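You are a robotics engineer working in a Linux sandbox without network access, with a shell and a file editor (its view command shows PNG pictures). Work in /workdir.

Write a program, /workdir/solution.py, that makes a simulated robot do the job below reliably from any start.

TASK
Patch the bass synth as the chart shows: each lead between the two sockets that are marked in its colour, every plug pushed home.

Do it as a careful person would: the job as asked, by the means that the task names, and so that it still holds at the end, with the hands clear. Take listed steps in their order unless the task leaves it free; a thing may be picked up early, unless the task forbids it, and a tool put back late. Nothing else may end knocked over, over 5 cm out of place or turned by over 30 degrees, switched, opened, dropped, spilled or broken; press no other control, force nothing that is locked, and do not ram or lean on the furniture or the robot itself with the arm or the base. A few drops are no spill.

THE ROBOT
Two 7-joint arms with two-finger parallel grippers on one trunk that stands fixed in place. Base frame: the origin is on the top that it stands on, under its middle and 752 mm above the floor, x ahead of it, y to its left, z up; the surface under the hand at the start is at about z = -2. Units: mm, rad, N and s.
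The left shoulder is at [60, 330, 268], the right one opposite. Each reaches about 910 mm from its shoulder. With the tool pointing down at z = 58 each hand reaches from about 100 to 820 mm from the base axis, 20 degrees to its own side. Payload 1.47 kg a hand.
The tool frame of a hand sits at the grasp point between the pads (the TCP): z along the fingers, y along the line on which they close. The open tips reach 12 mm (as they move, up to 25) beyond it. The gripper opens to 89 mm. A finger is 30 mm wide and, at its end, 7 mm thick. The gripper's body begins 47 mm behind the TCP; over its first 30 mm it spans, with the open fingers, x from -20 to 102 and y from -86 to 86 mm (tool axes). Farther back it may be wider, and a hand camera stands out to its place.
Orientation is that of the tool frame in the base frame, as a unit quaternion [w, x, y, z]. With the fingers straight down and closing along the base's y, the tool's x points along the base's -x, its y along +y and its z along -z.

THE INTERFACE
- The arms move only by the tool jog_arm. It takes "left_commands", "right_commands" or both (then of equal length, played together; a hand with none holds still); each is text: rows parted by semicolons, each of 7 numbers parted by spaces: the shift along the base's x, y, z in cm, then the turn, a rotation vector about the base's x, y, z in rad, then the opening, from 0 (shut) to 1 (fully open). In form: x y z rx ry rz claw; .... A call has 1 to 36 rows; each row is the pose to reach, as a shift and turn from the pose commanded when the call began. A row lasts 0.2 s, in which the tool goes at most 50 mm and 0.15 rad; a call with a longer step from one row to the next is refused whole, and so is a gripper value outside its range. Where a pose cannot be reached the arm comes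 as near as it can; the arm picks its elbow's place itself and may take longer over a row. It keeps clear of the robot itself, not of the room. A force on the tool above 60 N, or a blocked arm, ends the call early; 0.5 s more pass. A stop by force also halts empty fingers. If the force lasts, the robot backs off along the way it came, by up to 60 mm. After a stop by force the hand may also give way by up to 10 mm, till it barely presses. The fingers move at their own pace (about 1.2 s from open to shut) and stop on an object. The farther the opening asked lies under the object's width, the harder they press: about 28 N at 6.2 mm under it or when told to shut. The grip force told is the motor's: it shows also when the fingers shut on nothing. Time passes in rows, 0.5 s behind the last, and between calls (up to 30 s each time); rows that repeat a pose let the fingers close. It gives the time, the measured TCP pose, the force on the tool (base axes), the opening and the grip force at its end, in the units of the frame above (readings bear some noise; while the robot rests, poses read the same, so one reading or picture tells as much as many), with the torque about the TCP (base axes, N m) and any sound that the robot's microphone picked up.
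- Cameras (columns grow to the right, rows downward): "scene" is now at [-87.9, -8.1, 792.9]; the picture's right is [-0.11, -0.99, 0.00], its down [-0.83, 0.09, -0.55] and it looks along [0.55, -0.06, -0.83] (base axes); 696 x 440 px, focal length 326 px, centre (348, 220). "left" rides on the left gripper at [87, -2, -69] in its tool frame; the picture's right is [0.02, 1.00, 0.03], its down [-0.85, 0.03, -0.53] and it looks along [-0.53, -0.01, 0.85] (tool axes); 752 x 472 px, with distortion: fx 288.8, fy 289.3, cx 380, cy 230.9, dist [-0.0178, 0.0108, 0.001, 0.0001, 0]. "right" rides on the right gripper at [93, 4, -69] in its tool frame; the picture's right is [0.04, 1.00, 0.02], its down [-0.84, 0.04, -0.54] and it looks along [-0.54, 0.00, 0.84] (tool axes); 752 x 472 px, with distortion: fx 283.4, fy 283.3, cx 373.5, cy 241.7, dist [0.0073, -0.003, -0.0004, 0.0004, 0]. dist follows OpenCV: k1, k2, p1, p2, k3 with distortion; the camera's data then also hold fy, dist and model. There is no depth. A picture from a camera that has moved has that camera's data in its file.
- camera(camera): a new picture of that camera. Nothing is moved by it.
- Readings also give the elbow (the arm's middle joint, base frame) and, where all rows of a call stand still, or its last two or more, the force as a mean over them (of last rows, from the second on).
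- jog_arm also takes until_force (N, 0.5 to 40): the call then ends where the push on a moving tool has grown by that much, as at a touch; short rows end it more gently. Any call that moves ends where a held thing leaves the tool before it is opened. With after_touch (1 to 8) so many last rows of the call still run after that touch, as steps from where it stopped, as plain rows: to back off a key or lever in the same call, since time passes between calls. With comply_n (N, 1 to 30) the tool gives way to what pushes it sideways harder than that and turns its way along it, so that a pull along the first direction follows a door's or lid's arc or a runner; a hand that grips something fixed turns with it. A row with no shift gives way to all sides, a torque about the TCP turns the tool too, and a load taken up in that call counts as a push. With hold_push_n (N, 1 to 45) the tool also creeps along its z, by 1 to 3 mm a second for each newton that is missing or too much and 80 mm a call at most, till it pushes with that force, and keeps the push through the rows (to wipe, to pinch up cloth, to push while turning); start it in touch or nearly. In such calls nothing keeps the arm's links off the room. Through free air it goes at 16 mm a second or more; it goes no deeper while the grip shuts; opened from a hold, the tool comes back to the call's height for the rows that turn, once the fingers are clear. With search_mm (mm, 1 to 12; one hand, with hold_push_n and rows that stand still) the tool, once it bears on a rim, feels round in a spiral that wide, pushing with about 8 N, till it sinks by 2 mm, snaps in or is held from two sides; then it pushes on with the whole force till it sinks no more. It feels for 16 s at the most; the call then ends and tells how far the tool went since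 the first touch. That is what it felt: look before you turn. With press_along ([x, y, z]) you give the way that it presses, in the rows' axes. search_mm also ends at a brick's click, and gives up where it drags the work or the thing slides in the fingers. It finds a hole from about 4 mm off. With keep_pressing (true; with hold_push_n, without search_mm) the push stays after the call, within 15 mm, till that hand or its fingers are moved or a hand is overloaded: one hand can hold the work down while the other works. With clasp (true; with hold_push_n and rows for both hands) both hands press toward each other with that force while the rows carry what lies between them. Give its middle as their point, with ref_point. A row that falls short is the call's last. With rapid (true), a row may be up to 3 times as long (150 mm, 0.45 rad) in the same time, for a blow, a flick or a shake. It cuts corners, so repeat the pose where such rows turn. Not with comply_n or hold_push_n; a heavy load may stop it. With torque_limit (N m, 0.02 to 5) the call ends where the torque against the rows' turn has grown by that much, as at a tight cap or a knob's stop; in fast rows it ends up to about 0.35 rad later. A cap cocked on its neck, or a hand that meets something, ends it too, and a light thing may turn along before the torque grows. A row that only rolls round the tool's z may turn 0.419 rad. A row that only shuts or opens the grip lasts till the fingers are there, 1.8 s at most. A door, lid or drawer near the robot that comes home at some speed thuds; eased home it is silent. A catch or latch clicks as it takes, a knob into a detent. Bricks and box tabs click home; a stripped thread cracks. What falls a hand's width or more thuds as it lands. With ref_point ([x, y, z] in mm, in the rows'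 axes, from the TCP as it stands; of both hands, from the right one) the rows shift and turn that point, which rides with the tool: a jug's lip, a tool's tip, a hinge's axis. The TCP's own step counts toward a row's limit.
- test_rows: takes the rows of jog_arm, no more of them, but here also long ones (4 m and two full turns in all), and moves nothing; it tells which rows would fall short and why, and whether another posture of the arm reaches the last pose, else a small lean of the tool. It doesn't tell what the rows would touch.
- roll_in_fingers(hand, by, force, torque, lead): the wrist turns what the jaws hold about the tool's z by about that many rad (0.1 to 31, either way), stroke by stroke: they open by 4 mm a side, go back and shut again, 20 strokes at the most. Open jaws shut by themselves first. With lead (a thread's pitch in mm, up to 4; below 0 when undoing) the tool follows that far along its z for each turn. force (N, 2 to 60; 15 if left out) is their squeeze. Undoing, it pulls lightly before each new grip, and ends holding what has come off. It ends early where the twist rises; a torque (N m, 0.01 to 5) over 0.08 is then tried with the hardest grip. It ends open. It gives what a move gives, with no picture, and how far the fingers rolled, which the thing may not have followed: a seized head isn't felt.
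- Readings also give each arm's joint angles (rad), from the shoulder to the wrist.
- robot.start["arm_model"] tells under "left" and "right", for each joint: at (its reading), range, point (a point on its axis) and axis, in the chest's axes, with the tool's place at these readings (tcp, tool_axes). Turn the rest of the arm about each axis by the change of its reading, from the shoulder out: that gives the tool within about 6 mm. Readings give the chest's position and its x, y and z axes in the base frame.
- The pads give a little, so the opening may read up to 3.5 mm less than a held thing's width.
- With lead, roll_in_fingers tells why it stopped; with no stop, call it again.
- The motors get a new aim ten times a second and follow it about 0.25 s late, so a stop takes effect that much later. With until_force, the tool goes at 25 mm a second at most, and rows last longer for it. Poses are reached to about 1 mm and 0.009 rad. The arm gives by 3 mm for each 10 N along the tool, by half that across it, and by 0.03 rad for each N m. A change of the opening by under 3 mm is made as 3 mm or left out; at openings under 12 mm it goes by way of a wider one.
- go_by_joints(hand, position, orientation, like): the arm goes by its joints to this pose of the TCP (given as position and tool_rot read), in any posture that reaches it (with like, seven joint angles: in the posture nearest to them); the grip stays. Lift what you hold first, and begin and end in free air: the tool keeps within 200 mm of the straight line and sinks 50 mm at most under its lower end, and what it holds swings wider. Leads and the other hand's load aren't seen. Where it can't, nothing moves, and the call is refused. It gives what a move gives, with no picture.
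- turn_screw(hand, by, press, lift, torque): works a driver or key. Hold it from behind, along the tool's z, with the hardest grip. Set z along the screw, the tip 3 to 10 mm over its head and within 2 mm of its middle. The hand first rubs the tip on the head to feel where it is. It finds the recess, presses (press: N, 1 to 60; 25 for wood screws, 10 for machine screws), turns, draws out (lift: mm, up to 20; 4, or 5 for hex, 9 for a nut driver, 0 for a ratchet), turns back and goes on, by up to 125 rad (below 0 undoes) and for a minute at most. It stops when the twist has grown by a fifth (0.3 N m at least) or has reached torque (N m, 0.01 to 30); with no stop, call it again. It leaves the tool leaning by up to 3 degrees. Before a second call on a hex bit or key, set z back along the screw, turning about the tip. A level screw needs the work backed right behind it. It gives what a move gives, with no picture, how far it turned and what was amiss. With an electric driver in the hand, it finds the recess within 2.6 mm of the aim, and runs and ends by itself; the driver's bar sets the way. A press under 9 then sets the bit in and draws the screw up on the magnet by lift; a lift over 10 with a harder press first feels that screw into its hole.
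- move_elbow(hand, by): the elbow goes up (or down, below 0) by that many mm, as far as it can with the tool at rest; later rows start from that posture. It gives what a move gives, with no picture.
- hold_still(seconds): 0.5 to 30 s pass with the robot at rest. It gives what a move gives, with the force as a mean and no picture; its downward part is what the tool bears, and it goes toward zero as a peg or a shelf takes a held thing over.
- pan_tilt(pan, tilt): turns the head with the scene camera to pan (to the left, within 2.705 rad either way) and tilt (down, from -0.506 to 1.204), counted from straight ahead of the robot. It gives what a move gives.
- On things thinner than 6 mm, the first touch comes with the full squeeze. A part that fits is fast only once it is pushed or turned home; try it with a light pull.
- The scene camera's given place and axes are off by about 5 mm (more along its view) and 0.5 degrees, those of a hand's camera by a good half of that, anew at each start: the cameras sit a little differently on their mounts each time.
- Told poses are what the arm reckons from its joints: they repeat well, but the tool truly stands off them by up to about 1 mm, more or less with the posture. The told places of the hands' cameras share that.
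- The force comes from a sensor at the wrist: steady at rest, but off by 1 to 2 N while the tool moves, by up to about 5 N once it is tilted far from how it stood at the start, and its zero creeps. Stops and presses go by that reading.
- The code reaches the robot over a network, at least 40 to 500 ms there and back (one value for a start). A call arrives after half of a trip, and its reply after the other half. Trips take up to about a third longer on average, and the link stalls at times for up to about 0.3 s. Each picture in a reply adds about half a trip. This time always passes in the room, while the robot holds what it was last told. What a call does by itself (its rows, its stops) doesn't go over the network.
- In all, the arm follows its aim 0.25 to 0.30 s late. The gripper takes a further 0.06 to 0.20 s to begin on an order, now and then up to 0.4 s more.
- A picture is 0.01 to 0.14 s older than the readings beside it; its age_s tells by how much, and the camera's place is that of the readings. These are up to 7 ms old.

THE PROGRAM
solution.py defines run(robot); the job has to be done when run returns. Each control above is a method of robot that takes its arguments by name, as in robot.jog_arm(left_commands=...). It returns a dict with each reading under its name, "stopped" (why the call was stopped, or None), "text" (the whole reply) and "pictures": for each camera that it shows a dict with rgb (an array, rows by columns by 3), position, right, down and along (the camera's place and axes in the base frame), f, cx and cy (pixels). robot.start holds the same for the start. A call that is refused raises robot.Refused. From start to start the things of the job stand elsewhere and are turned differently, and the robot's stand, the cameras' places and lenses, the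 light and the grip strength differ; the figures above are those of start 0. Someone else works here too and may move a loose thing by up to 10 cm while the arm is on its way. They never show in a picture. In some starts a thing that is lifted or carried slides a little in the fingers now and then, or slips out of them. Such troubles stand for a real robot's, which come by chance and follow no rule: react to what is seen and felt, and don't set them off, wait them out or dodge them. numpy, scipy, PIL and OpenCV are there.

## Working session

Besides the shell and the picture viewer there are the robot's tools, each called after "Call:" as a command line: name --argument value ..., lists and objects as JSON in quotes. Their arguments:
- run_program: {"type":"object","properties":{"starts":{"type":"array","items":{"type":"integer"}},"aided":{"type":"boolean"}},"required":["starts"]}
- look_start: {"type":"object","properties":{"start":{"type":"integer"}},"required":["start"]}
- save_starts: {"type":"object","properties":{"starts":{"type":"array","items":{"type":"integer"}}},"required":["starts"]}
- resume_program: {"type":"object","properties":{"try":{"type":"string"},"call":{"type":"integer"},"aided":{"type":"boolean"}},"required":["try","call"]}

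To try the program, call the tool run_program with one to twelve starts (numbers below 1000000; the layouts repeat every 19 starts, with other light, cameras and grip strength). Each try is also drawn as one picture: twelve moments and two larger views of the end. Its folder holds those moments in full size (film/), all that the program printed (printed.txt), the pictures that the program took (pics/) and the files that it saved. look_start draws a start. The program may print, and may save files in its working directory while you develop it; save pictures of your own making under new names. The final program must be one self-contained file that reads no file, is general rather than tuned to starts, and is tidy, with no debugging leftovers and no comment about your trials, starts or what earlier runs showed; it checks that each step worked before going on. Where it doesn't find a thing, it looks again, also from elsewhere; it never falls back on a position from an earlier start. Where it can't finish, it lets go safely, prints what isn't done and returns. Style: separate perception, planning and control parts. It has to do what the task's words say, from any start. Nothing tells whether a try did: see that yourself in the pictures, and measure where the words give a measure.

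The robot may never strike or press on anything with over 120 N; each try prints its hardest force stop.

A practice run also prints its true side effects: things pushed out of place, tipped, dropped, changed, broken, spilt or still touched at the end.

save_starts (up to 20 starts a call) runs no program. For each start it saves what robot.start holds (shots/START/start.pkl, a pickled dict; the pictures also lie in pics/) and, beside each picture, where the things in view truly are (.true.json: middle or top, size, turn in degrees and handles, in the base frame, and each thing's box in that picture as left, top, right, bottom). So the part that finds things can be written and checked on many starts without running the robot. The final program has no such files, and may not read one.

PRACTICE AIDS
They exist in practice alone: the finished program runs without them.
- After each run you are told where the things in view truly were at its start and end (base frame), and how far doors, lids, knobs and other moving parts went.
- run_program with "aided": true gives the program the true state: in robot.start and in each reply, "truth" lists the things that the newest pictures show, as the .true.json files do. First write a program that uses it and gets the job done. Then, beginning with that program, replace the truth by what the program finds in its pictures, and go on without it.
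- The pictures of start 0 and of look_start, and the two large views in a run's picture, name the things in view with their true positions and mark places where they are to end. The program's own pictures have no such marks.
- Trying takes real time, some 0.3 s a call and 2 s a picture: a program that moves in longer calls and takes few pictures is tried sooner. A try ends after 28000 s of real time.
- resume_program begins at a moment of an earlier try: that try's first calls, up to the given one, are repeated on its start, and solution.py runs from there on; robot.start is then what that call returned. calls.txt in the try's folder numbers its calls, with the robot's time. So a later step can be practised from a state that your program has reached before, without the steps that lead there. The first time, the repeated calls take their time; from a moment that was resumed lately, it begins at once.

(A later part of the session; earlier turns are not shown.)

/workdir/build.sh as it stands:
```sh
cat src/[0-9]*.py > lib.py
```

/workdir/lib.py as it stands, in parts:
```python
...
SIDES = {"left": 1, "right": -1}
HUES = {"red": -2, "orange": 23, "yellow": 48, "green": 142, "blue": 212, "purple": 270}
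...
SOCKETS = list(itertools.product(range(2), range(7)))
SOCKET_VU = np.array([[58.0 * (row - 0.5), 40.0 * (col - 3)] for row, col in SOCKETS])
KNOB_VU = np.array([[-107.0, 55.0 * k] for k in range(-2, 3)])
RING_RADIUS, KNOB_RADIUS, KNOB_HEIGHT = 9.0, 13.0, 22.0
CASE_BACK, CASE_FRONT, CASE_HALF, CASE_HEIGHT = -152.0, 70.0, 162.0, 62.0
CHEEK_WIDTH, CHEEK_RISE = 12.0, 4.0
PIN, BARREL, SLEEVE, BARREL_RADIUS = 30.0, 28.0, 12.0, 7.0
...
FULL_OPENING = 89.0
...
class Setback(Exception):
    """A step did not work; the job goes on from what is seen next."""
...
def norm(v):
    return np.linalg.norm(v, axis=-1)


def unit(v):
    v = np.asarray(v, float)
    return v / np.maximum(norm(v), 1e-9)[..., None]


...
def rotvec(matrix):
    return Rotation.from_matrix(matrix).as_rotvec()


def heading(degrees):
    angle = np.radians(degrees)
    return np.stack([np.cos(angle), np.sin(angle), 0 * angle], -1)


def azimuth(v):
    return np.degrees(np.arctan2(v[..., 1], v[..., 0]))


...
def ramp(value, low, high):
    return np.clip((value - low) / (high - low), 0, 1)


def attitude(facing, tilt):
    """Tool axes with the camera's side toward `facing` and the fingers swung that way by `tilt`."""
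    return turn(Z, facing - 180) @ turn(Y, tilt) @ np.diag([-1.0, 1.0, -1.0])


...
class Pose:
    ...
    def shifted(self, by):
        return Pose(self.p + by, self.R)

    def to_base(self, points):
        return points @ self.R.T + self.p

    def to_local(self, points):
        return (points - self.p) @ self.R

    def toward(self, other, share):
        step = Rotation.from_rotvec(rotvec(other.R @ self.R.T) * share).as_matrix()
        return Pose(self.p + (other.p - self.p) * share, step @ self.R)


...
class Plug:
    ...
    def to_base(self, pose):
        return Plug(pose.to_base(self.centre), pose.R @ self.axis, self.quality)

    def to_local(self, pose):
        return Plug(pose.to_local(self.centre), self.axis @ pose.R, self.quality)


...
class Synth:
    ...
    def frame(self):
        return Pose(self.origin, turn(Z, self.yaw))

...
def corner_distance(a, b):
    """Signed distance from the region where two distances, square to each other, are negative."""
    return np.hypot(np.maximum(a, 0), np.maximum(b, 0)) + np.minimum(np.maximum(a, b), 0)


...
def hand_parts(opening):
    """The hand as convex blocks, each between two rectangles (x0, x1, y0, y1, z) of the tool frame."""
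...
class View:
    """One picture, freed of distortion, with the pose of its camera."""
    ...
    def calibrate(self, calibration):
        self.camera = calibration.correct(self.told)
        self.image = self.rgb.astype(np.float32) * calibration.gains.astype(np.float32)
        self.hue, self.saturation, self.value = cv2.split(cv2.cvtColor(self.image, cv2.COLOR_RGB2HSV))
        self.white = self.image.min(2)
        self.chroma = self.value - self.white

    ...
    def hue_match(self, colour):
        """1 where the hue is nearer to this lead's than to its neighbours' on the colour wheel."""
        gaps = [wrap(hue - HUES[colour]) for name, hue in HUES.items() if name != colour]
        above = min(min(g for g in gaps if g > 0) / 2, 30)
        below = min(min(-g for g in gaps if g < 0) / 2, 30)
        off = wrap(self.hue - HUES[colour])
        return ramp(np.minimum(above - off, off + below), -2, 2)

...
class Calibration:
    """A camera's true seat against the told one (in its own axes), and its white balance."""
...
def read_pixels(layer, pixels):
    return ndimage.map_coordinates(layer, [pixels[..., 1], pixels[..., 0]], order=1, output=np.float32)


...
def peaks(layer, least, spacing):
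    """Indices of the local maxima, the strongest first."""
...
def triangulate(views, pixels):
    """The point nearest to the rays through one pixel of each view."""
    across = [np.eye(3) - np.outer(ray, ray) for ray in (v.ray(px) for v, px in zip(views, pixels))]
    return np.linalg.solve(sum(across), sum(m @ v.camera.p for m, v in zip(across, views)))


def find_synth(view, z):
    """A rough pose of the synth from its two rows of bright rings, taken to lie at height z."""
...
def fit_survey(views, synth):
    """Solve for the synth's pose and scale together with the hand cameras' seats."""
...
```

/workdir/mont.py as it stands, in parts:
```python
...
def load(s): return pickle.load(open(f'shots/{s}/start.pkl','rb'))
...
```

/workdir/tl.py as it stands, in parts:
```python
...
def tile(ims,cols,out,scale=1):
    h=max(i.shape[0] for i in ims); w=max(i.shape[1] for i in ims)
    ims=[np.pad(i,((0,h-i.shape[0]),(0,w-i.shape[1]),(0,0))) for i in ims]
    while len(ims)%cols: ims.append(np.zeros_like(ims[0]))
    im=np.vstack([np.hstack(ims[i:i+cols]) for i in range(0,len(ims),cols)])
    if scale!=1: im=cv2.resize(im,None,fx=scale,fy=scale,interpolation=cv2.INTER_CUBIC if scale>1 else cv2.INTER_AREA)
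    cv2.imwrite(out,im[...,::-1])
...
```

```bash
cd /workdir; cat > src/12_chart.py <<'E'


@dataclass
class Chart:
    """The chart's board (x to its right, y up, z out of its face) and each colour's sockets."""
    frame: Pose
    pitch: float
    patch: dict

    def distance(self, points):
        local = self.frame.to_local(points)
        beside = corner_distance(abs(local[..., 0]) - 4.5 * self.pitch, local[..., 1] - 4.7 * self.pitch)
        return corner_distance(beside, local[..., 2])


def find_chart_dots(view):
    """The pixels of the chart's 14 socket dots in the order of SOCKETS, from an upright picture."""
    paper = cv2.morphologyEx(cv2.blur(view.white, (3, 3)), cv2.MORPH_CLOSE, np.ones((41, 41), np.uint8))
    ink = (view.white < 0.72 * paper) & (view.open > 0)
    thickness = cv2.distanceTransform(ink.astype(np.uint8), cv2.DIST_L2, cv2.DIST_MASK_PRECISE)
    spokes = heading(np.arange(0, 360, 15))[:, :2]
    dots = []
    for row, col in peaks(cv2.GaussianBlur(thickness, (0, 0), 1), 1.7, 9):
        around = np.array([col, row]) + spokes * (max(thickness[row, col], 5) + 5)
        blank = (read_pixels(view.white, around) > 0.6 * paper[row, col])
        blank &= read_pixels(view.saturation, around) < 0.35
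        solid = view.saturation[row, col] > 0.5 and thickness[row, col] > 3.5
        hole = view.value[row, col] < 0.4 * paper[row, col] and thickness[row, col] < 9
        if blank.mean() > 0.6 and paper[row, col] > 70 and (solid or hole):
            dots.append((col, row, solid))
    if len(dots) < 14:
        return None
    dots, solid = np.array(dots, float)[:, :2], np.array(dots)[:, 2] > 0
    tree, rows = cKDTree(dots), set()
    for a, b in itertools.permutations(dots, 2):
        span = b - a
        if span[0] < max(100, 1.2 * abs(span[1])):
            continue
        for depth_ratio in np.geomspace(0.6, 1.66, 15):
            share = np.arange(7) / (np.arange(7) + depth_ratio * np.arange(6, -1, -1))
            miss, nearest = tree.query(a + share[:, None] * span)
            if miss.max() < 5 and solid[nearest].sum() >= 4:
                rows.add(tuple(nearest))
    plan = np.array(SOCKETS, float)[:, ::-1]
    for upper, lower in itertools.permutations(rows, 2):
        grid = dots[list(upper + lower)]
        if not set(upper) & set(lower) and grid[:7, 1].mean() < grid[7:, 1].mean():
            fitted = cv2.perspectiveTransform(plan[None], cv2.findHomography(plan, grid)[0])[0]
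            if norm(fitted - grid).max() < 3.5:
                return fitted
    return None


def read_patch(view, dots):
    """Each colour's pair of sockets, or None if the dots don't pair up."""
    inside = dots[:, None] + 3 * heading(np.arange(0, 360, 45))[:, :2]
    patch = {}
    for colour in HUES:
        shown = view.hue_match(colour) * (view.saturation > 0.45) * (view.chroma > 35)
        marked = np.flatnonzero(read_pixels(shown, inside).mean(1) > 0.5)
        if len(marked):
            patch[colour] = [SOCKETS[k] for k in marked]
    return patch if patch and all(len(pair) == 2 for pair in patch.values()) else None


def read_chart(views):
    """The chart, once two pictures from different places agree on it."""
    seen = [(view, dots, read_patch(view, dots)) for view in views if (dots := find_chart_dots(view)) is not None]
    for (one, dots, patch), (other, other_dots, other_patch) in itertools.combinations(seen, 2):
        if patch and patch == other_patch and norm(one.camera.p - other.camera.p) > 50:
            points = np.array([triangulate([one, other], pair) for pair in zip(dots, other_dots)])
            design = [[1, col - 3, 0.5 - row] for row, col in SOCKETS]
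            origin, right, up = np.linalg.lstsq(design, points, rcond=None)[0]
            out = unit(np.cross(right, up))
            return Chart(Pose(origin, np.c_[unit(right), np.cross(out, unit(right)), out]), norm(right), patch)
    return None
E
cat > src/20_kin.py <<'E'


# ------------------------------------------------------------------ planning

class Kinematics:
    """One arm's joints; all methods take many postures at once."""

    LINK_RADII = np.repeat([65.0, 65.0, 60.0, 55.0, 52.0, 45.0, 72.0], 4)

    def __init__(self, model, chest):
        self.rest = np.array(model["at"])
        self.low, self.high = np.array(model["range"]).T
        self.points = chest.to_base(np.array(model["point"]))
        self.axes = unit(model["axis"]) @ chest.R.T
        tool_axes = Rotation.from_matrix(np.array(model["tool_axes"]).T).as_matrix()
        self.tool = Pose(chest.to_base(np.array(model["tcp"])), chest.R @ tool_axes)

    def forward(self, q):
        """TCP positions, tool axes, and the points and axes of the joints."""
        R, t = np.tile(np.eye(3), (len(q), 1, 1)), np.zeros((len(q), 3))
        points, axes = [], []
        for angle, point, axis in zip((q - self.rest).T, self.points, self.axes):
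            points.append(R @ point + t)
            axes.append(R @ axis)
            R = R @ Rotation.from_rotvec(angle[:, None] * axis).as_matrix()
            t = points[-1] - R @ point
        return R @ self.tool.p + t, R @ self.tool.R, np.stack(points, 1), np.stack(axes, 1)

    def solve(self, poses, q, rounds=40):
        """Postures near q that reach the poses with the elbow up, and whether each does."""
        goal_p, goal_R = np.array([pose.p for pose in poses]), np.array([pose.R for pose in poses])
        for left in range(rounds, 0, -1):
            p, R, points, axes = self.forward(q)
            error = np.c_[(goal_p - p) / 300, rotvec(goal_R @ R.transpose(0, 2, 1))]
            effect = np.concatenate([np.cross(axes, p[:, None] - points) / 300, axes], 2)
            crowded = np.maximum(q - self.high + 0.45, 0) + np.minimum(q - self.low - 0.45, 0)
            wish = (-0.6 * crowded - 0.1 * q * (np.arange(7) == 2)) * (left > 6)
            rest = error - np.einsum("nij,ni->nj", effect, wish)
            gram = effect.transpose(0, 2, 1) @ effect + 2e-3 * np.eye(6)
            step = wish + (effect @ np.linalg.solve(gram, rest[..., None]))[..., 0]
            step /= np.maximum(abs(step).max(1, keepdims=True) / 0.4, 1)
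            q = np.clip(q + step, self.low + 0.12, self.high - 0.12)
        return q, (norm(error) < 0.004) & (q[:, 3] > 0.6)

    def seeds(self, pose):
        swing = np.radians(azimuth(pose.p - 200 * pose.R[:, 2] - self.points[0])) * self.axes[0, 2]
        return [[swing, 0.2, 0, 1.9, roll, 1.1, spin] for roll in (-0.7, 0.7) for spin in (-2.2, 0, 2.2)]

    def links(self, q):
        """Centres of the balls of LINK_RADII that cover the arm."""
        _, R, points, axes = self.forward(q)
        shoulder, upper, elbow, wrist, flange = (points[:, k] for k in (0, 2, 3, 5, 6))
        along = np.einsum("ni,ni->n", elbow - wrist, axes[:, 4])[:, None] * axes[:, 4]
        chain = [(2 * shoulder + upper) / 3, upper, elbow, wrist + 0.7 * along, wrist, flange - 97 * R[..., 2], flange]
        pairs = list(zip(chain, chain[1:])) + [(wrist, wrist)]
        return np.stack([a + (b - a) * share for a, b in pairs for share in (0.25, 0.5, 0.75, 1)], 1)

    def strain(self, q):
        """How awkward postures are: near a joint's end, stretched, or with the elbow swung aside."""
        room = np.minimum(q - self.low, self.high - q).min(-1)
        return 4 * np.maximum(0.4 - room, 0) + 2 * np.maximum(1 - q[..., 3], 0) + 0.6 * q[..., 2] ** 2


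def joint_distance(a, b):
    return norm((a - b) * [1, 1, 1, 1, 0.7, 0.7, 0.7])


def hand_points(opening, coarse=False):
    """Points all over the hand's surface, densest on the fingers."""
    points = []
    for block in hand_parts(opening):
        spacing = 35 if coarse else 5 if block[..., 2].max() > 0 else 12
        ticks = [np.linspace(0, 1, 2 + int(norm(np.diff(block, axis=k)).max() / spacing)) for k in range(3)]
        shares = np.array([s for s in itertools.product(*ticks) if 0 in s or 1 in s])
        weights = np.stack([1 - shares, shares], -1)
        points.append(np.einsum("ni,nj,nk,ijkd->nd", *weights.transpose(1, 0, 2), block))
    return np.concatenate(points)


HAND_OUTLINE = hand_points(50, coarse=True)
ABOVE_CORDS = 170.0


@dataclass
class World:
    """What is known of the work place."""
    table: float
    synth: Synth = None
    chart: Chart = None
    filled: dict = field(default_factory=dict)
    home: set = field(default_factory=set)

    @property
    def scale(self):
        return self.synth.scale

    def floor(self, points):
        """Height of the table or the panel, whichever lies under the points."""
        return np.where(self.synth.outside(points) < 0, self.synth.origin[2], self.table)

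    def distance(self, points):
        """Distance from the synth, its knobs, the plugs standing in it and the chart."""
        synth, scale = self.synth, self.scale
        local = synth.frame.to_local(points)
        outside = synth.outside(points)
        cheeks = np.maximum(outside, scale * (CASE_HALF - CHEEK_WIDTH) - abs(local[..., 1]))
        least = np.minimum(corner_distance(outside, local[..., 2] + 5),
                           corner_distance(cheeks, local[..., 2] - scale * CHEEK_RISE))
        plugs = SOCKET_VU[[SOCKETS.index(name) for name in self.filled]]
        for places, radius, height in ((KNOB_VU, KNOB_RADIUS + 3, KNOB_HEIGHT + 3),
                                       (plugs, BARREL_RADIUS, BARREL + SLEEVE)):
            if len(places):
                level = cKDTree(places * scale).query(local[..., :2])[0] - radius * scale
                least = np.minimum(least, corner_distance(level, local[..., 2] - height * scale))
        if self.chart is not None:
            least = np.minimum(least, self.chart.distance(points) - 12)
        return least

    def headroom(self, points):
        """Distance from all that a hand in passing keeps clear of, arching cords included."""
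        least = np.minimum(self.distance(points), points[..., 2] - self.table - 30)
        if self.filled:
            over = points[..., 2] - self.table - (ABOVE_CORDS - 35)
            least = np.minimum(least, corner_distance(self.synth.outside(points) - 30, over))
        return least


@dataclass
class Course:
    """Poses that an arm can pass through in a row, with its postures at the two ends."""
    poses: list
    first: np.ndarray
    last: np.ndarray
    cost: float
    detail: object


class Planner:
    """Finds postures and ways for one arm."""

    def __init__(self, side, kinematics, world):
        self.sign, self.kinematics, self.world = SIDES[side], kinematics, world

    def arm_clearance(self, q):
        links = self.kinematics.links(q)
        distance = np.minimum(self.world.distance(links), links[..., 2] - self.world.table)
        return (distance - Kinematics.LINK_RADII).min(1)

    def courses(self, options):
        """All ways for the arm to follow the options, each (poses, cost, detail) with as many poses."""
        trials = [(option, seed) for option in options for seed in self.kinematics.seeds(option[0][-1])]
        if not trials:
            return []
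        q, postures, works = np.array([seed for _, seed in trials]), [], True
        for k in reversed(range(len(options[0][0]))):
            q, reached = self.kinematics.solve([option[0][k] for option, _ in trials], q, 14 if postures else 40)
            works = works & reached & (abs(q - postures[-1]).max(1) < 1.2 if postures else True)
            postures.append(q)
        clearance = np.min([self.arm_clearance(q) for q in postures], 0)
        effort = self.kinematics.strain(np.array(postures)).max(0) + 1.5 * ramp(clearance, 45, 5)
        found, known = [], set()
        for k in np.flatnonzero(works & (clearance > 5)):
            poses, cost, detail = trials[k][0]
            key = (id(poses), *np.round(postures[0][k] / 0.4))
            if key not in known:
                known.add(key)
                found.append(Course(poses, postures[-1][k], postures[0][k], cost + effort[k], detail))
        return found

    def sweep(self, start, end):
        """The least clearance on the way between two postures, and where the TCP passes."""
        q = np.linspace(start, end, 16)
        p, R, _, _ = self.kinematics.forward(q)
        hand = self.world.headroom(HAND_OUTLINE @ R.transpose(0, 2, 1) + p[:, None]).min(1)
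        clearance = np.minimum(hand, self.arm_clearance(q))
        wanted = np.minimum(20, np.minimum(clearance[0] - 3 + np.arange(16), clearance[-1] + 12 - np.arange(16)))
        return (clearance - wanted).min(), p

    def route(self, start, end, tether=None):
        """Postures to pass between two others, or None; a tether (point, length) limits the way."""
        shares, lifts = np.array([0.0, 0.25, 0.5, 0.75, 1.0]), (0, 40, 90, 160)
        between = start + shares[:, None] * (end - start)
        p, R, _, _ = self.kinematics.forward(between)
        routes = [[]]
        for lift, line in itertools.product(lifts, (p[0] + shares[:, None] * (p[-1] - p[0]), p)):
            q, reached = self.kinematics.solve([Pose(a + lift * Z, b) for a, b in zip(line, R)], between, 20)
            routes += [list(q[stops]) for stops in ([2], [1, 3], [1, 2, 3], [0, 2, 4]) if reached[stops].all()]
        for stops in sorted(routes, key=len):
            legs = [self.sweep(a, b) for a, b in zip([start] + stops, stops + [end])]
            taut = tether is not None and any(norm(path - tether[0]).max() > tether[1] for _, path in legs)
            if min(clearance for clearance, _ in legs) >= 0 and not taut:
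                return stops
        return None

    def viewpoints(self, target, distances, facings, tilts):
        """Poses that put the target amid the free part of the picture; earlier choices are preferred."""
        options = []
        for choice in itertools.product(enumerate(distances), enumerate(facings), enumerate(tilts)):
            ranks, (distance, facing, tilt) = zip(*choice)
            R = attitude(facing, tilt)
            pose = Pose(target - R @ [90 - 0.29 * distance, 0, 0.956 * distance - 69], R)
            if self.world.headroom(pose.to_base(HAND_OUTLINE)).min() > 20:
                options.append(([pose], 0.5 * sum(ranks), None))
        return self.courses(options)
E
cat > src/30_arm.py <<'E'


# ------------------------------------------------------------------- control

class Arm:
    """Moves one arm and takes its pictures.  `aim` is the pose last commanded."""

    def __init__(self, robot, side, world):
        self.robot, self.side, self.sign = robot, side, SIDES[side]
        chest = Pose(np.array(robot.start["chest position"]), np.array(robot.start["chest axes"]).T)
        self.kinematics = Kinematics(robot.start["arm_model"][side], chest)
        self.planner = Planner(side, self.kinematics, world)
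        self.calibration = Calibration()
        self._note(robot.start)
        self.aim, self.opening, self.parked = self.pose, FULL_OPENING, False

    def _note(self, reply):
        w, x, y, z = reply[f"{self.side}_tool_rot"]
        self.pose = Pose(np.array(reply[f"{self.side}_position"]), Rotation.from_quat([x, y, z, w]).as_matrix())
        self.q = np.array(reply[f"{self.side}_joint angles"])
        self.force = np.array(reply[f"{self.side}_force"])
        self.width = reply[f"{self.side}_gripper_width"]
        self.stopped, self.text = reply["stopped"], reply["text"]
        self.parked = False

    def look(self):
        picture = self.robot.camera(camera=self.side)["pictures"][self.side]
        view = View(picture, self.side, self.pose, self.width)
        view.calibrate(self.calibration)
        return view

    def jog(self, *poses, opening=None, step=30.0, rest=0, **how):
        """Go straight through the poses and stay for `rest` rows; true if nothing cut the move short."""
        if opening is not None:
            self.opening = opening
        path = []
        for start, end in zip((self.aim,) + poses, poses or (self.aim,)):
            count = int(max(norm(end.p - start.p) / step, norm(rotvec(end.R @ start.R.T)) / 0.11)) + 1
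            path += [start.toward(end, (k + 1) / count) for k in range(count)]
        path += path[-1:] * rest
        for first in range(0, len(path), 36):
            part = path[first:first + 36]
            rows = [[*(pose.p - self.aim.p) / 10, *rotvec(pose.R @ self.aim.R.T), self.opening / FULL_OPENING]
                    for pose in part]
            text = "; ".join(" ".join(f"{value:.5f}" for value in row) for row in rows)
            self._note(self.robot.jog_arm(**{f"{self.side}_commands": text}, **how))
            if self.stopped or "out of reach" in self.text:
                self.aim = self.pose
                return False
            self.aim = part[-1]
        return True

    def move(self, *poses, **how):
        """Like jog, from free air: what the arm stands off its aim is made up for."""
        self.aim = self.pose
        return self.jog(*poses, **how)

    def grip(self, opening):
        self.jog(opening=opening)

    def swing(self, q, pose=None):
        """Go by the joints to a posture, and exactly to the pose if one is given."""
        if pose is None:
            p, R, _, _ = self.kinematics.forward(q[None])
            pose = Pose(p[0], R[0])
        x, y, z, w = Rotation.from_matrix(pose.R).as_quat().tolist()
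        try:
            self._note(self.robot.go_by_joints(hand=self.side, position=pose.p.tolist(),
                                               orientation=[w, x, y, z], like=q.tolist()))
        except self.robot.Refused:
            return False
        self.aim = self.pose
        return not self.stopped

    def travel(self, courses, tether=None):
        """Go to the beginning of the best of the courses that can be reached, and return that one."""
        for course in sorted(courses, key=lambda c: c.cost + 0.3 * joint_distance(c.first, self.q))[:8]:
            stops = self.planner.route(self.q, course.first, tether)
            if stops is not None and all(self.swing(q) for q in stops) and self.swing(course.first, course.poses[0]):
                return course
        raise Setback(f"the {self.side} arm found no way")

    def park(self):
        if not self.parked:
            spot = np.array([300.0, 560.0 * self.sign, 330.0])
            self.travel(self.planner.courses([([Pose(spot, attitude(facing, 0))], 0, None)
                                              for facing in range(0, 360, 45)]))
            self.parked = True
E
cat > src/40_survey.py <<'E'


class Survey:
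    """Finds the synth, reads the chart and calibrates the hand cameras."""

    # Distance, facing (for the left hand; mirrored for the right) and tilt of the views of the panel.
    PANEL_VIEWS = [(230, -130, 35), (220, 165, -10), (240, 95, -18), (260, 80, 30), (240, 20, 35)]

    def __init__(self, robot, arms, world):
        self.robot, self.arms, self.world = robot, arms, world

    def run(self):
        world = self.world
        world.synth = self.spot_synth()
        near, far = sorted(self.arms, key=lambda arm: -arm.sign * world.synth.origin[1])
        far.park()
        chart_views = self.view_chart(near)
        panel_views = self.view_panel(near)
        near.park()
        panel_views += self.view_panel(far)
        rough = next(filter(None, (find_synth(view, world.synth.origin[2]) for view in panel_views)), world.synth)
        world.synth, calibrations = fit_survey(panel_views, rough)
        world.table = world.synth.origin[2] - CASE_HEIGHT * world.scale
        for arm in self.arms:
            arm.calibration = calibrations[arm.side]
        for view in chart_views:
            view.calibrate(near.calibration)
        world.chart = read_chart(chart_views) or world.chart
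        return panel_views

    def spot_synth(self):
        z = self.world.table + CASE_HEIGHT
        pictures = self.robot.start["pictures"]
        views = [View(pictures[arm.side], arm.side, arm.pose) for arm in self.arms] + [View(pictures["scene"])]
        for view in views:
            if synth := find_synth(view, z):
                return synth
        for pan in (0.0, 0.35, -0.35):
            self.robot.pan_tilt(pan=pan, tilt=0.9)
            for arm in self.arms:
                arm.move(arm.pose.shifted([0, 60 * arm.sign, 25]))
            scene = View(self.robot.camera(camera="scene")["pictures"]["scene"])
            for view in [scene] + [arm.look() for arm in self.arms]:
                if synth := find_synth(view, z):
                    return synth
        raise Setback("the synth was not found")

    def view_chart(self, arm):
        """Look behind the synth until two pictures agree on the chart."""
        behind = self.world.synth.point([-270, 0], 25)
        views = []
        for sideways, facing, distance in ((0, 175, 300), (0, 155, 320), (-1, 170, 360), (1, 170, 360), (-1, 150, 400)):
            target = behind * [1, 0.5, 1] + 90 * sideways * arm.sign * Y
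            facings = -arm.sign * (facing - np.array([0, 8, 16]))
            try:
                arm.travel(arm.planner.viewpoints(target, [distance], facings, [58, 50]))
            except Setback:
                continue
            views.append(arm.look())
            self.world.chart = read_chart(views)
            if self.world.chart:
                return views
        raise Setback("the chart could not be read")

    def view_panel(self, arm):
        views = []
        for distance, facing, tilt in self.PANEL_VIEWS:
            facings = arm.sign * (facing + np.array([0, -15, 15, -30, 30]))
            try:
                arm.travel(arm.planner.viewpoints(self.world.synth.origin, [distance, distance + 30], facings,
                                                  [tilt, tilt + 12, tilt - 12]))
            except Setback:
                continue
            views.append(arm.look())
        return views
E
cat > exp/dbg.py <<'E'


# ---- development instrumentation (not part of the final program)
import pickle, time, sys, traceback
np.set_printoptions(suppress=True, precision=1, linewidth=200)
LOG = open("log.txt", "w")
def log(*a):
    print(*a, file=LOG, flush=True)
CALLS = [0]
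class Spy:
    def __init__(s, robot):
        s._r = robot; s.start = robot.start; s.Refused = robot.Refused
    def __getattr__(s, name):
        def call(**k):
            CALLS[0] += 1
            who = '<'.join(f.name for f in traceback.extract_stack()[-2:-6:-1] if f.name not in ('jog', 'move', '<genexpr>'))
            how = {a: b for a, b in k.items() if a not in ('left_commands', 'right_commands', 'hand', 'position', 'orientation', 'like')}
            try:
                r = getattr(s._r, name)(**k)
            except s.Refused as e:
                log(f'#{CALLS[0]}', who, 'REFUSED', e, np.array(k.get('position', [])), np.round(k.get('like', []), 2).tolist()); raise
            side = k.get('hand') or ('left' if 'left_commands' in k else 'right')
            if name != 'camera':
                extra = [l[:150] for l in r['text'].split('\n') if not l.startswith(('left_', 'right_', 'chest', 'head', 'time_s', 'left joints', 'right joints', 'truth'))]
                q = np.array(r[side + '_joint angles'])
                log(f'#{CALLS[0]}', r['time_s'], side[0], who, r[side + '_position'], 'F', r[side + '_force'], 'w', r[side + '_gripper_width'], 'q', q,
                    'dq %.2f' % abs(q - k['like']).max() if 'like' in k else '', how or '', extra or '')
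            else:
                Spy.last = r
            return r
        return call
_look = Arm.look
def look(self):
    v = _look(self); w = self.planner.world
    who = traceback.extract_stack()[-2].name
    v.name = f'v{CALLS[0]:04d}_{who}'
    pickle.dump(dict(pic=Spy.last['pictures'][self.side], side=self.side, tool=(self.pose.p, self.pose.R), width=self.width, seat=self.calibration.seat, gains=self.calibration.gains,
                     synth=w.synth and (w.synth.origin, w.synth.yaw, w.synth.scale), table=w.table, filled=dict(w.filled),
                     chart=w.chart and (w.chart.frame.p, w.chart.frame.R, w.chart.pitch, w.chart.patch), truth=Spy.last.get('truth')), open(v.name + '.pkl', 'wb'))
    log('   pic', v.name)
    return v
Arm.look = look
_run = run
def run(robot):
    t = time.time()
    _run(Spy(robot))
    print('real %.0f s, cpu %.0f s' % (time.time() - t, time.process_time()))
E
cat > exp/e5.py <<'E'
def run(robot):
    world = World(0.0)
    arms = [Arm(robot, side, world) for side in SIDES]
    Survey(robot, arms, world).run()
    print(world.synth, world.table, world.chart.frame.p, world.chart.pitch, [a.calibration for a in arms])
    log(world.chart.patch)
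    for arm in sorted(arms,key=lambda a:a.parked):
        c=world.synth.point([-60,arm.sign*290],-62)
        for dx in (0,1):
            arm.travel(arm.planner.viewpoints(c+np.array([0,arm.sign*(80*dx-40),0]),[360,330],arm.sign*np.array([90,110,70,130]),[17,8]))
            arm.look()
        c=world.synth.point([-220,arm.sign*330],-62); c[0]=255; c[1]=arm.sign*400
        arm.travel(arm.planner.courses([([Pose(c+Z*150,attitude(arm.sign*90,0)),Pose(c+Z*20,attitude(arm.sign*90,0))],0,None)]))
        arm.move(Pose(c+Z*34,attitude(arm.sign*90,0)),opening=14)
        arm.move(Pose(c+Z*16,attitude(arm.sign*90,0)),step=1.5,until_force=3)
        print('touch',arm.pose.p[2]-world.table)
        arm.move(arm.pose.shifted(Z*150))
        arm.park()
E
sh build.sh; cat lib.py exp/e5.py exp/dbg.py > solution.py; df -h . | tail -1; cat > t1.py <<'E'
from lib import *
import pickle,time
np.set_printoptions(suppress=True,precision=2,linewidth=200)
class Rb: start=pickle.load(open('shots/0/start.pkl','rb'))
w=World(-2.); w.synth=Synth(np.array([529,-63,60.]),-1.6,1)
a=Arm(Rb,'left',w)
print(a.kinematics.forward(np.array([[-0.283, 0.056, 0.07, 2.306, 1.063, 1.333, -2.349]]))[:2],attitude(-89,60))
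t=time.time()
cs=a.planner.viewpoints(w.synth.origin,[220,250],[165,150,180],[-10,2]); print(time.time()-t)
for c in cs[:5]: print(c.poses[0].p,c.first,c.cost)
print(a.planner.route(a.q,cs[0].first),time.time()-t)
v=[View(pickle.load(open(f'runs/003_start0/a{i}.pkl','rb'))) for i in (0,4)]
print(find_chart_dots(v[1]))
E
python3 t1.py
```

```text
/dev/vda        252G  1.6G   80G   2% /
(array([[473.27, 220.7 , 199.64]]), array([[[ 0.01, -1.  ,  0.01],
        [-0.5 , -0.02, -0.87],
        [ 0.87,  0.  , -0.5 ]]])) [[ 0.01 -1.    0.02]
 [-0.5  -0.02 -0.87]
 [ 0.87  0.   -0.5 ]]
0.023903608322143555
[530.22 -63.33 203.72] [ 0.69  0.39  0.04  1.65 -0.11  0.95 -2.62] 0.0009761264176357662
[559.06 -71.05 200.32] [ 0.57  0.67  0.15  1.18 -0.08  1.33 -2.69] 0.6388801505054486
[530.09 -63.63 203.72] [ 0.39  0.4   0.38  1.67 -0.22  0.94 -2.82] 1.2602385421351916
[555.95 -78.56 200.32] [ 0.42  0.71  0.43  1.15 -0.28  1.37 -2.84] 1.851855992068646
[530.26 -63.   203.72] [ 0.72  0.4   0.02  1.62 -0.15  1.   -2.34] 1.0001438935251525
[] 0.0624237060546875
[[262.57 224.02]
 [307.15 221.68]
 [351.27 219.38]
 [394.91 217.1 ]
 [438.1  214.84]
 [480.85 212.6 ]
 [523.15 210.39]
 [275.01 274.82]
 [315.36 272.46]
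 [355.32 270.13]
 [394.89 267.81]
 [434.1  265.52]
 [472.93 263.25]
 [511.39 261.01]]
```

```bash
cd /workdir && ls -la . src exp runs && cat build.sh && cat src/00_head.py src/10_view.py
```

```text
.:
total 136
drwxr-xr-x  9 agent agent  4096 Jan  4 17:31 .
drwxr-xr-x 22 root  root   4096 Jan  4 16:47 ..
-rw-r--r--  1 agent agent    27 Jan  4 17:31 build.sh
drwxr-xr-x  2 agent agent  4096 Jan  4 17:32 exp
-rw-r--r--  1 agent agent 38063 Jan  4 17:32 lib.py
-rw-r--r--  1 agent agent   578 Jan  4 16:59 mont.py
drwxr-xr-x  2 agent agent  4096 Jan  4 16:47 pics
drwxr-xr-x 12 agent agent  4096 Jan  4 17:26 runs
drwxr-xr-x 22 agent agent  4096 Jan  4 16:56 shots
-rw-r--r--  1 agent agent 41544 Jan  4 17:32 solution.py
drwxr-xr-x  2 agent agent  4096 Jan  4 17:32 src
drwxr-xr-x  3 agent agent  4096 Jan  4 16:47 start0
-rw-r--r--  1 agent agent   670 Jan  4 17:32 t1.py
-rw-r--r--  1 agent agent   823 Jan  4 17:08 tl.py
drwxr-xr-x  2 agent agent  4096 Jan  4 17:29 v

exp:
total 40
drwxr-xr-x 2 agent agent 4096 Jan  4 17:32 .
drwxr-xr-x 9 agent agent 4096 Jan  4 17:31 ..
-rw-r--r-- 1 agent agent 1007 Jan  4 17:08 cam.py
-rw-r--r-- 1 agent agent 2462 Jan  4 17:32 dbg.py
-rw-r--r-- 1 agent agent  776 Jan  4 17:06 e1.py
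-rw-r--r-- 1 agent agent 1069 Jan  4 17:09 e2.py
-rw-r--r-- 1 agent agent  651 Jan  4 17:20 e3.py
-rw-r--r-- 1 agent agent 1426 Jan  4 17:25 e4.py
-rw-r--r-- 1 agent agent 1019 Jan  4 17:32 e5.py
-rw-r--r-- 1 agent agent 2876 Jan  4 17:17 lib0.py

runs:
total 48
drwxr-xr-x 12 agent agent 4096 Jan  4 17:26 .
drwxr-xr-x  9 agent agent 4096 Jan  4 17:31 ..
drwxr-xr-x  3 agent agent 4096 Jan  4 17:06 002_start7
drwxr-xr-x  4 agent agent 4096 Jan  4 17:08 003_start0
drwxr-xr-x  4 agent agent 4096 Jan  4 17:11 004_start0
drwxr-xr-x  4 agent agent 4096 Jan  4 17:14 005_start0
drwxr-xr-x  4 agent agent 4096 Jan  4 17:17 006_start0
drwxr-xr-x  4 agent agent 4096 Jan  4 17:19 007_start0
drwxr-xr-x  4 agent agent 4096 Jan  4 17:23 008_start0
drwxr-xr-x  4 agent agent 4096 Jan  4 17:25 009_start0
drwxr-xr-x  4 agent agent 4096 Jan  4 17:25 009_start19
drwxr-xr-x  4 agent agent 4096 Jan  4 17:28 010_start0

src:
total 60
drwxr-xr-x 2 agent agent  4096 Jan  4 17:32 .
drwxr-xr-x 9 agent agent  4096 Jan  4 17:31 ..
-rw-r--r-- 1 agent agent  5806 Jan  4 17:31 00_head.py
-rw-r--r-- 1 agent agent  5344 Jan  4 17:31 10_view.py
-rw-r--r-- 1 agent agent  5200 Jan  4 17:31 11_panel.py
-rw-r--r-- 1 agent agent  3828 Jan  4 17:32 12_chart.py
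-rw-r--r-- 1 agent agent 10301 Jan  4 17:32 20_kin.py
-rw-r--r-- 1 agent agent  4223 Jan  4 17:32 30_arm.py
-rw-r--r-- 1 agent agent  3361 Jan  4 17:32 40_survey.py
cat src/[0-9]*.py > lib.py
"""Patch the bass synth as its chart shows.

The hands first survey the panel and read the chart.  Each plug is then taken
with the hand leaning far back, so that it can be stood upright over its socket;
a plug that can't be taken so is first laid on a free spot.  The plug is felt
into the hole, gripped anew and pushed straight down until it snaps home.

Units are mm, N and degrees, except for joint angles (rad).
"""
import itertools
from dataclasses import dataclass, field

import cv2
import numpy as np
from scipy import ndimage
from scipy.optimize import least_squares, minimize
from scipy.spatial import cKDTree
from scipy.spatial.transform import Rotation

SIDES = {"left": 1, "right": -1}
HUES = {"red": -2, "orange": 23, "yellow": 48, "green": 142, "blue": 212, "purple": 270}

# Proportions of the synth and its leads at scale 1; the scale is measured.
# Panel coordinates start amid the sockets: v toward the front, u along the rows.
SOCKETS = list(itertools.product(range(2), range(7)))
SOCKET_VU = np.array([[58.0 * (row - 0.5), 40.0 * (col - 3)] for row, col in SOCKETS])
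KNOB_VU = np.array([[-107.0, 55.0 * k] for k in range(-2, 3)])
RING_RADIUS, KNOB_RADIUS, KNOB_HEIGHT = 9.0, 13.0, 22.0
CASE_BACK, CASE_FRONT, CASE_HALF, CASE_HEIGHT = -152.0, 70.0, 162.0, 62.0
CHEEK_WIDTH, CHEEK_RISE = 12.0, 4.0
PIN, BARREL, SLEEVE, BARREL_RADIUS = 30.0, 28.0, 12.0, 7.0
CORD, CORD_RADIUS = 370.0, 2.2

FULL_OPENING = 89.0
FINGER_HALF = 15.0


class Setback(Exception):
    """A step did not work; the job goes on from what is seen next."""


# ------------------------------------------------------------------ geometry

X, Y, Z = np.eye(3)


def norm(v):
    return np.linalg.norm(v, axis=-1)


def unit(v):
    v = np.asarray(v, float)
    return v / np.maximum(norm(v), 1e-9)[..., None]


def turn(axis, degrees):
    return Rotation.from_rotvec(unit(axis) * np.radians(degrees)).as_matrix()


def rotvec(matrix):
    return Rotation.from_matrix(matrix).as_rotvec()


def heading(degrees):
    angle = np.radians(degrees)
    return np.stack([np.cos(angle), np.sin(angle), 0 * angle], -1)


def azimuth(v):
    return np.degrees(np.arctan2(v[..., 1], v[..., 0]))


def wrap(degrees):
    return (degrees + 180) % 360 - 180


def ramp(value, low, high):
    return np.clip((value - low) / (high - low), 0, 1)


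def attitude(facing, tilt):
    """Tool axes with the camera's side toward `facing` and the fingers swung that way by `tilt`."""
    return turn(Z, facing - 180) @ turn(Y, tilt) @ np.diag([-1.0, 1.0, -1.0])


@dataclass
class Pose:
    p: np.ndarray
    R: np.ndarray

    def shifted(self, by):
        return Pose(self.p + by, self.R)

    def to_base(self, points):
        return points @ self.R.T + self.p

    def to_local(self, points):
        return (points - self.p) @ self.R

    def toward(self, other, share):
        step = Rotation.from_rotvec(rotvec(other.R @ self.R.T) * share).as_matrix()
        return Pose(self.p + (other.p - self.p) * share, step @ self.R)


@dataclass
class Plug:
    """The middle of a plug's barrel and the direction of its pin."""
    centre: np.ndarray
    axis: np.ndarray
    quality: float = 0.0

    def to_base(self, pose):
        return Plug(pose.to_base(self.centre), pose.R @ self.axis, self.quality)

    def to_local(self, pose):
        return Plug(pose.to_local(self.centre), self.axis @ pose.R, self.quality)


@dataclass
class Synth:
    origin: np.ndarray
    yaw: float
    scale: float

    @property
    def frame(self):
        return Pose(self.origin, turn(Z, self.yaw))

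    def point(self, vu, height=0.0):
        vu = np.asarray(vu, float)
        local = np.concatenate([vu, np.full(vu.shape[:-1] + (1,), height)], -1)
        return self.frame.to_base(local * self.scale)

    def socket(self, name):
        return self.point(SOCKET_VU[SOCKETS.index(name)])

    def outside(self, points):
        """Level distance from the case's outline, negative within it."""
        local = self.frame.to_local(points)
        dv = abs(local[..., 0] - self.scale * (CASE_FRONT + CASE_BACK) / 2)
        dv = dv - self.scale * (CASE_FRONT - CASE_BACK) / 2
        return corner_distance(dv, abs(local[..., 1]) - self.scale * CASE_HALF)


def corner_distance(a, b):
    """Signed distance from the region where two distances, square to each other, are negative."""
    return np.hypot(np.maximum(a, 0), np.maximum(b, 0)) + np.minimum(np.maximum(a, b), 0)


def fingertip(opening):
    """How far the fingers reach beyond the TCP."""
    return 24.5 - 12.5 * (max(opening - 20, 0) / 69) ** 2


def hand_parts(opening):
    """The hand as convex blocks, each between two rectangles (x0, x1, y0, y1, z) of the tool frame."""
    half, tip = opening / 2, fingertip(opening)
    blocks = []
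    for s in (1, -1):
        blocks += [
            [(-15, 15, s * half, s * (half + 7), tip), (-15, 15, s * half, s * (half + 7), tip - 40)],
            [(-9, 9, s * half, s * (half + 13), tip - 8), (-15, 15, s * half, s * (half + 14), tip - 40)],
            [(-15, 15, s * (half + 3), s * (half + 19), tip - 40), (-15, 15, s * 12, s * (half + 19), -47)],
            [(-7, 7, s * (half + 8), s * (half + 19), tip - 44), (-7, 7, s * 30, s * (66 + half / 2.2), -45)],
            [(-7, 7, s * 30, s * (66 + half / 2.2), -45), (-7, 7, s * 30, s * (52 + half / 1.3), -72)]]
    blocks += [
        [(-29, 29, -54, 54, -47), (-40, 40, -52, 52, -160)],
        [(-39, 39, -39, 55, -160), (-39, 39, -39, 55, -200)],
        [(-60, -30, -16, 16, -83), (-60, -30, -16, 16, -123)],
        [(92, 104, -17, 17, -64), (74, 117, -17, 17, -84)],
        [(74, 117, -17, 17, -84), (30, 45, -6, 6, -130)]]
    return [np.array([[[[x, y, z] for x in (x0, x1)] for y in (y0, y1)] for x0, x1, y0, y1, z in block], float)
            for block in blocks]


# ---------------------------------------------------------------- perception

class View:
    """One picture, freed of distortion, with the pose of its camera."""

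    def __init__(self, picture, side=None, tool=None, opening=FULL_OPENING):
        self.focal = np.array([picture["f"], picture.get("fy", picture["f"])], float)
        self.middle = np.array([picture["cx"], picture["cy"]], float)
        self.rgb = np.ascontiguousarray(picture["rgb"], np.uint8)
        if "dist" in picture:
            lens = np.array([[self.focal[0], 0, self.middle[0]], [0, self.focal[1], self.middle[1]], [0, 0, 1]])
            maps = cv2.initUndistortRectifyMap(lens, np.array(picture["dist"], float), None, lens,
                                               self.rgb.shape[1::-1], cv2.CV_32FC1)
            self.rgb = cv2.remap(self.rgb, *maps, cv2.INTER_CUBIC, borderMode=cv2.BORDER_REPLICATE)
        axes = np.array([picture["right"], picture["down"], picture["along"]], float).T
        self.told = Pose(np.array(picture["position"], float), Rotation.from_matrix(axes).as_matrix())
        self.side, self.tool = side, tool
        self.calibrate(Calibration())
        self.open = self._past_hand(opening)

    def calibrate(self, calibration):
        self.camera = calibration.correct(self.told)
        self.image = self.rgb.astype(np.float32) * calibration.gains.astype(np.float32)
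        self.hue, self.saturation, self.value = cv2.split(cv2.cvtColor(self.image, cv2.COLOR_RGB2HSV))
        self.white = self.image.min(2)
        self.chroma = self.value - self.white

    def _past_hand(self, opening):
        """1 where the camera's own hand is not in the way."""
        mask = np.ones(self.rgb.shape[:2], np.float32)
        if self.tool is not None:
            for block in hand_parts(opening)[:11]:
                corners = self.tool.to_base(block.reshape(-1, 3))
                corners = corners[self.depth(corners) > 5]
                if len(corners) > 2:
                    cv2.fillConvexPoly(mask, cv2.convexHull(self.pixel(corners).round().astype(np.int32)), 0)
        return cv2.erode(mask, np.ones((11, 11), np.uint8))

    def depth(self, points):
        return (points - self.camera.p) @ self.camera.R[:, 2]

    def pixel(self, points, camera=None):
        local = (camera or self.camera).to_local(points)
        return local[..., :2] / np.maximum(local[..., 2:], 1e-3) * self.focal + self.middle

    def ray(self, pixels):
        flat = (np.asarray(pixels, float) - self.middle) / self.focal
        return unit(np.concatenate([flat, np.ones(flat.shape[:-1] + (1,))], -1) @ self.camera.R.T)

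    def at_height(self, pixels, z):
        ray = self.ray(pixels)
        return self.camera.p + ray * ((z - self.camera.p[2]) / np.minimum(ray[..., 2], -1e-3))[..., None]

    def sample(self, layer, points):
        """Values of a picture-sized layer where the points show, 0 beyond the picture."""
        return read_pixels(layer, self.pixel(points))

    def hue_match(self, colour):
        """1 where the hue is nearer to this lead's than to its neighbours' on the colour wheel."""
        gaps = [wrap(hue - HUES[colour]) for name, hue in HUES.items() if name != colour]
        above = min(min(g for g in gaps if g > 0) / 2, 30)
        below = min(min(-g for g in gaps if g < 0) / 2, 30)
        off = wrap(self.hue - HUES[colour])
        return ramp(np.minimum(above - off, off + below), -2, 2)

    def tint(self, colour):
        """How strongly each pixel shows the colour."""
        return (self.chroma * self.hue_match(colour) * ramp(self.saturation, 0.15, 0.4)).astype(np.float32)

    def coloured(self, colour):
        least = 0.58 if colour in ("red", "orange", "yellow") else 0.42
        return (self.hue_match(colour) > 0.5) & (self.saturation > least) & (self.chroma > 30)


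@dataclass
class Calibration:
    """A camera's true seat against the told one (in its own axes), and its white balance."""
    seat: np.ndarray = field(default_factory=lambda: np.zeros(6))
    gains: np.ndarray = field(default_factory=lambda: np.ones(3))

    def correct(self, told):
        twist = Rotation.from_rotvec(np.radians(self.seat[3:])).as_matrix()
        return Pose(told.to_base(self.seat[:3]), told.R @ twist)


def read_pixels(layer, pixels):
    return ndimage.map_coordinates(layer, [pixels[..., 1], pixels[..., 0]], order=1, output=np.float32)


def level_grid(centre, half, step):
    """A square of level points around the centre, indexed by x and then y."""
    ticks = np.arange(-half, half + step / 2, step)
    return centre + ticks[:, None, None] * X + ticks[None, :, None] * Y


def peaks(layer, least, spacing):
    """Indices of the local maxima, the strongest first."""
    found = np.argwhere((layer >= ndimage.maximum_filter(layer, 5)) & (layer > least))
    kept = np.zeros((0, 2), int)
    for index in found[np.argsort(-layer[tuple(found.T)])][:2000]:
        if not len(kept) or norm(kept - index).min() > spacing:
            kept = np.vstack([kept, index])
    return kept


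def triangulate(views, pixels):
    """The point nearest to the rays through one pixel of each view."""
    across = [np.eye(3) - np.outer(ray, ray) for ray in (v.ray(px) for v, px in zip(views, pixels))]
    return np.linalg.solve(sum(across), sum(m @ v.camera.p for m, v in zip(across, views)))
```

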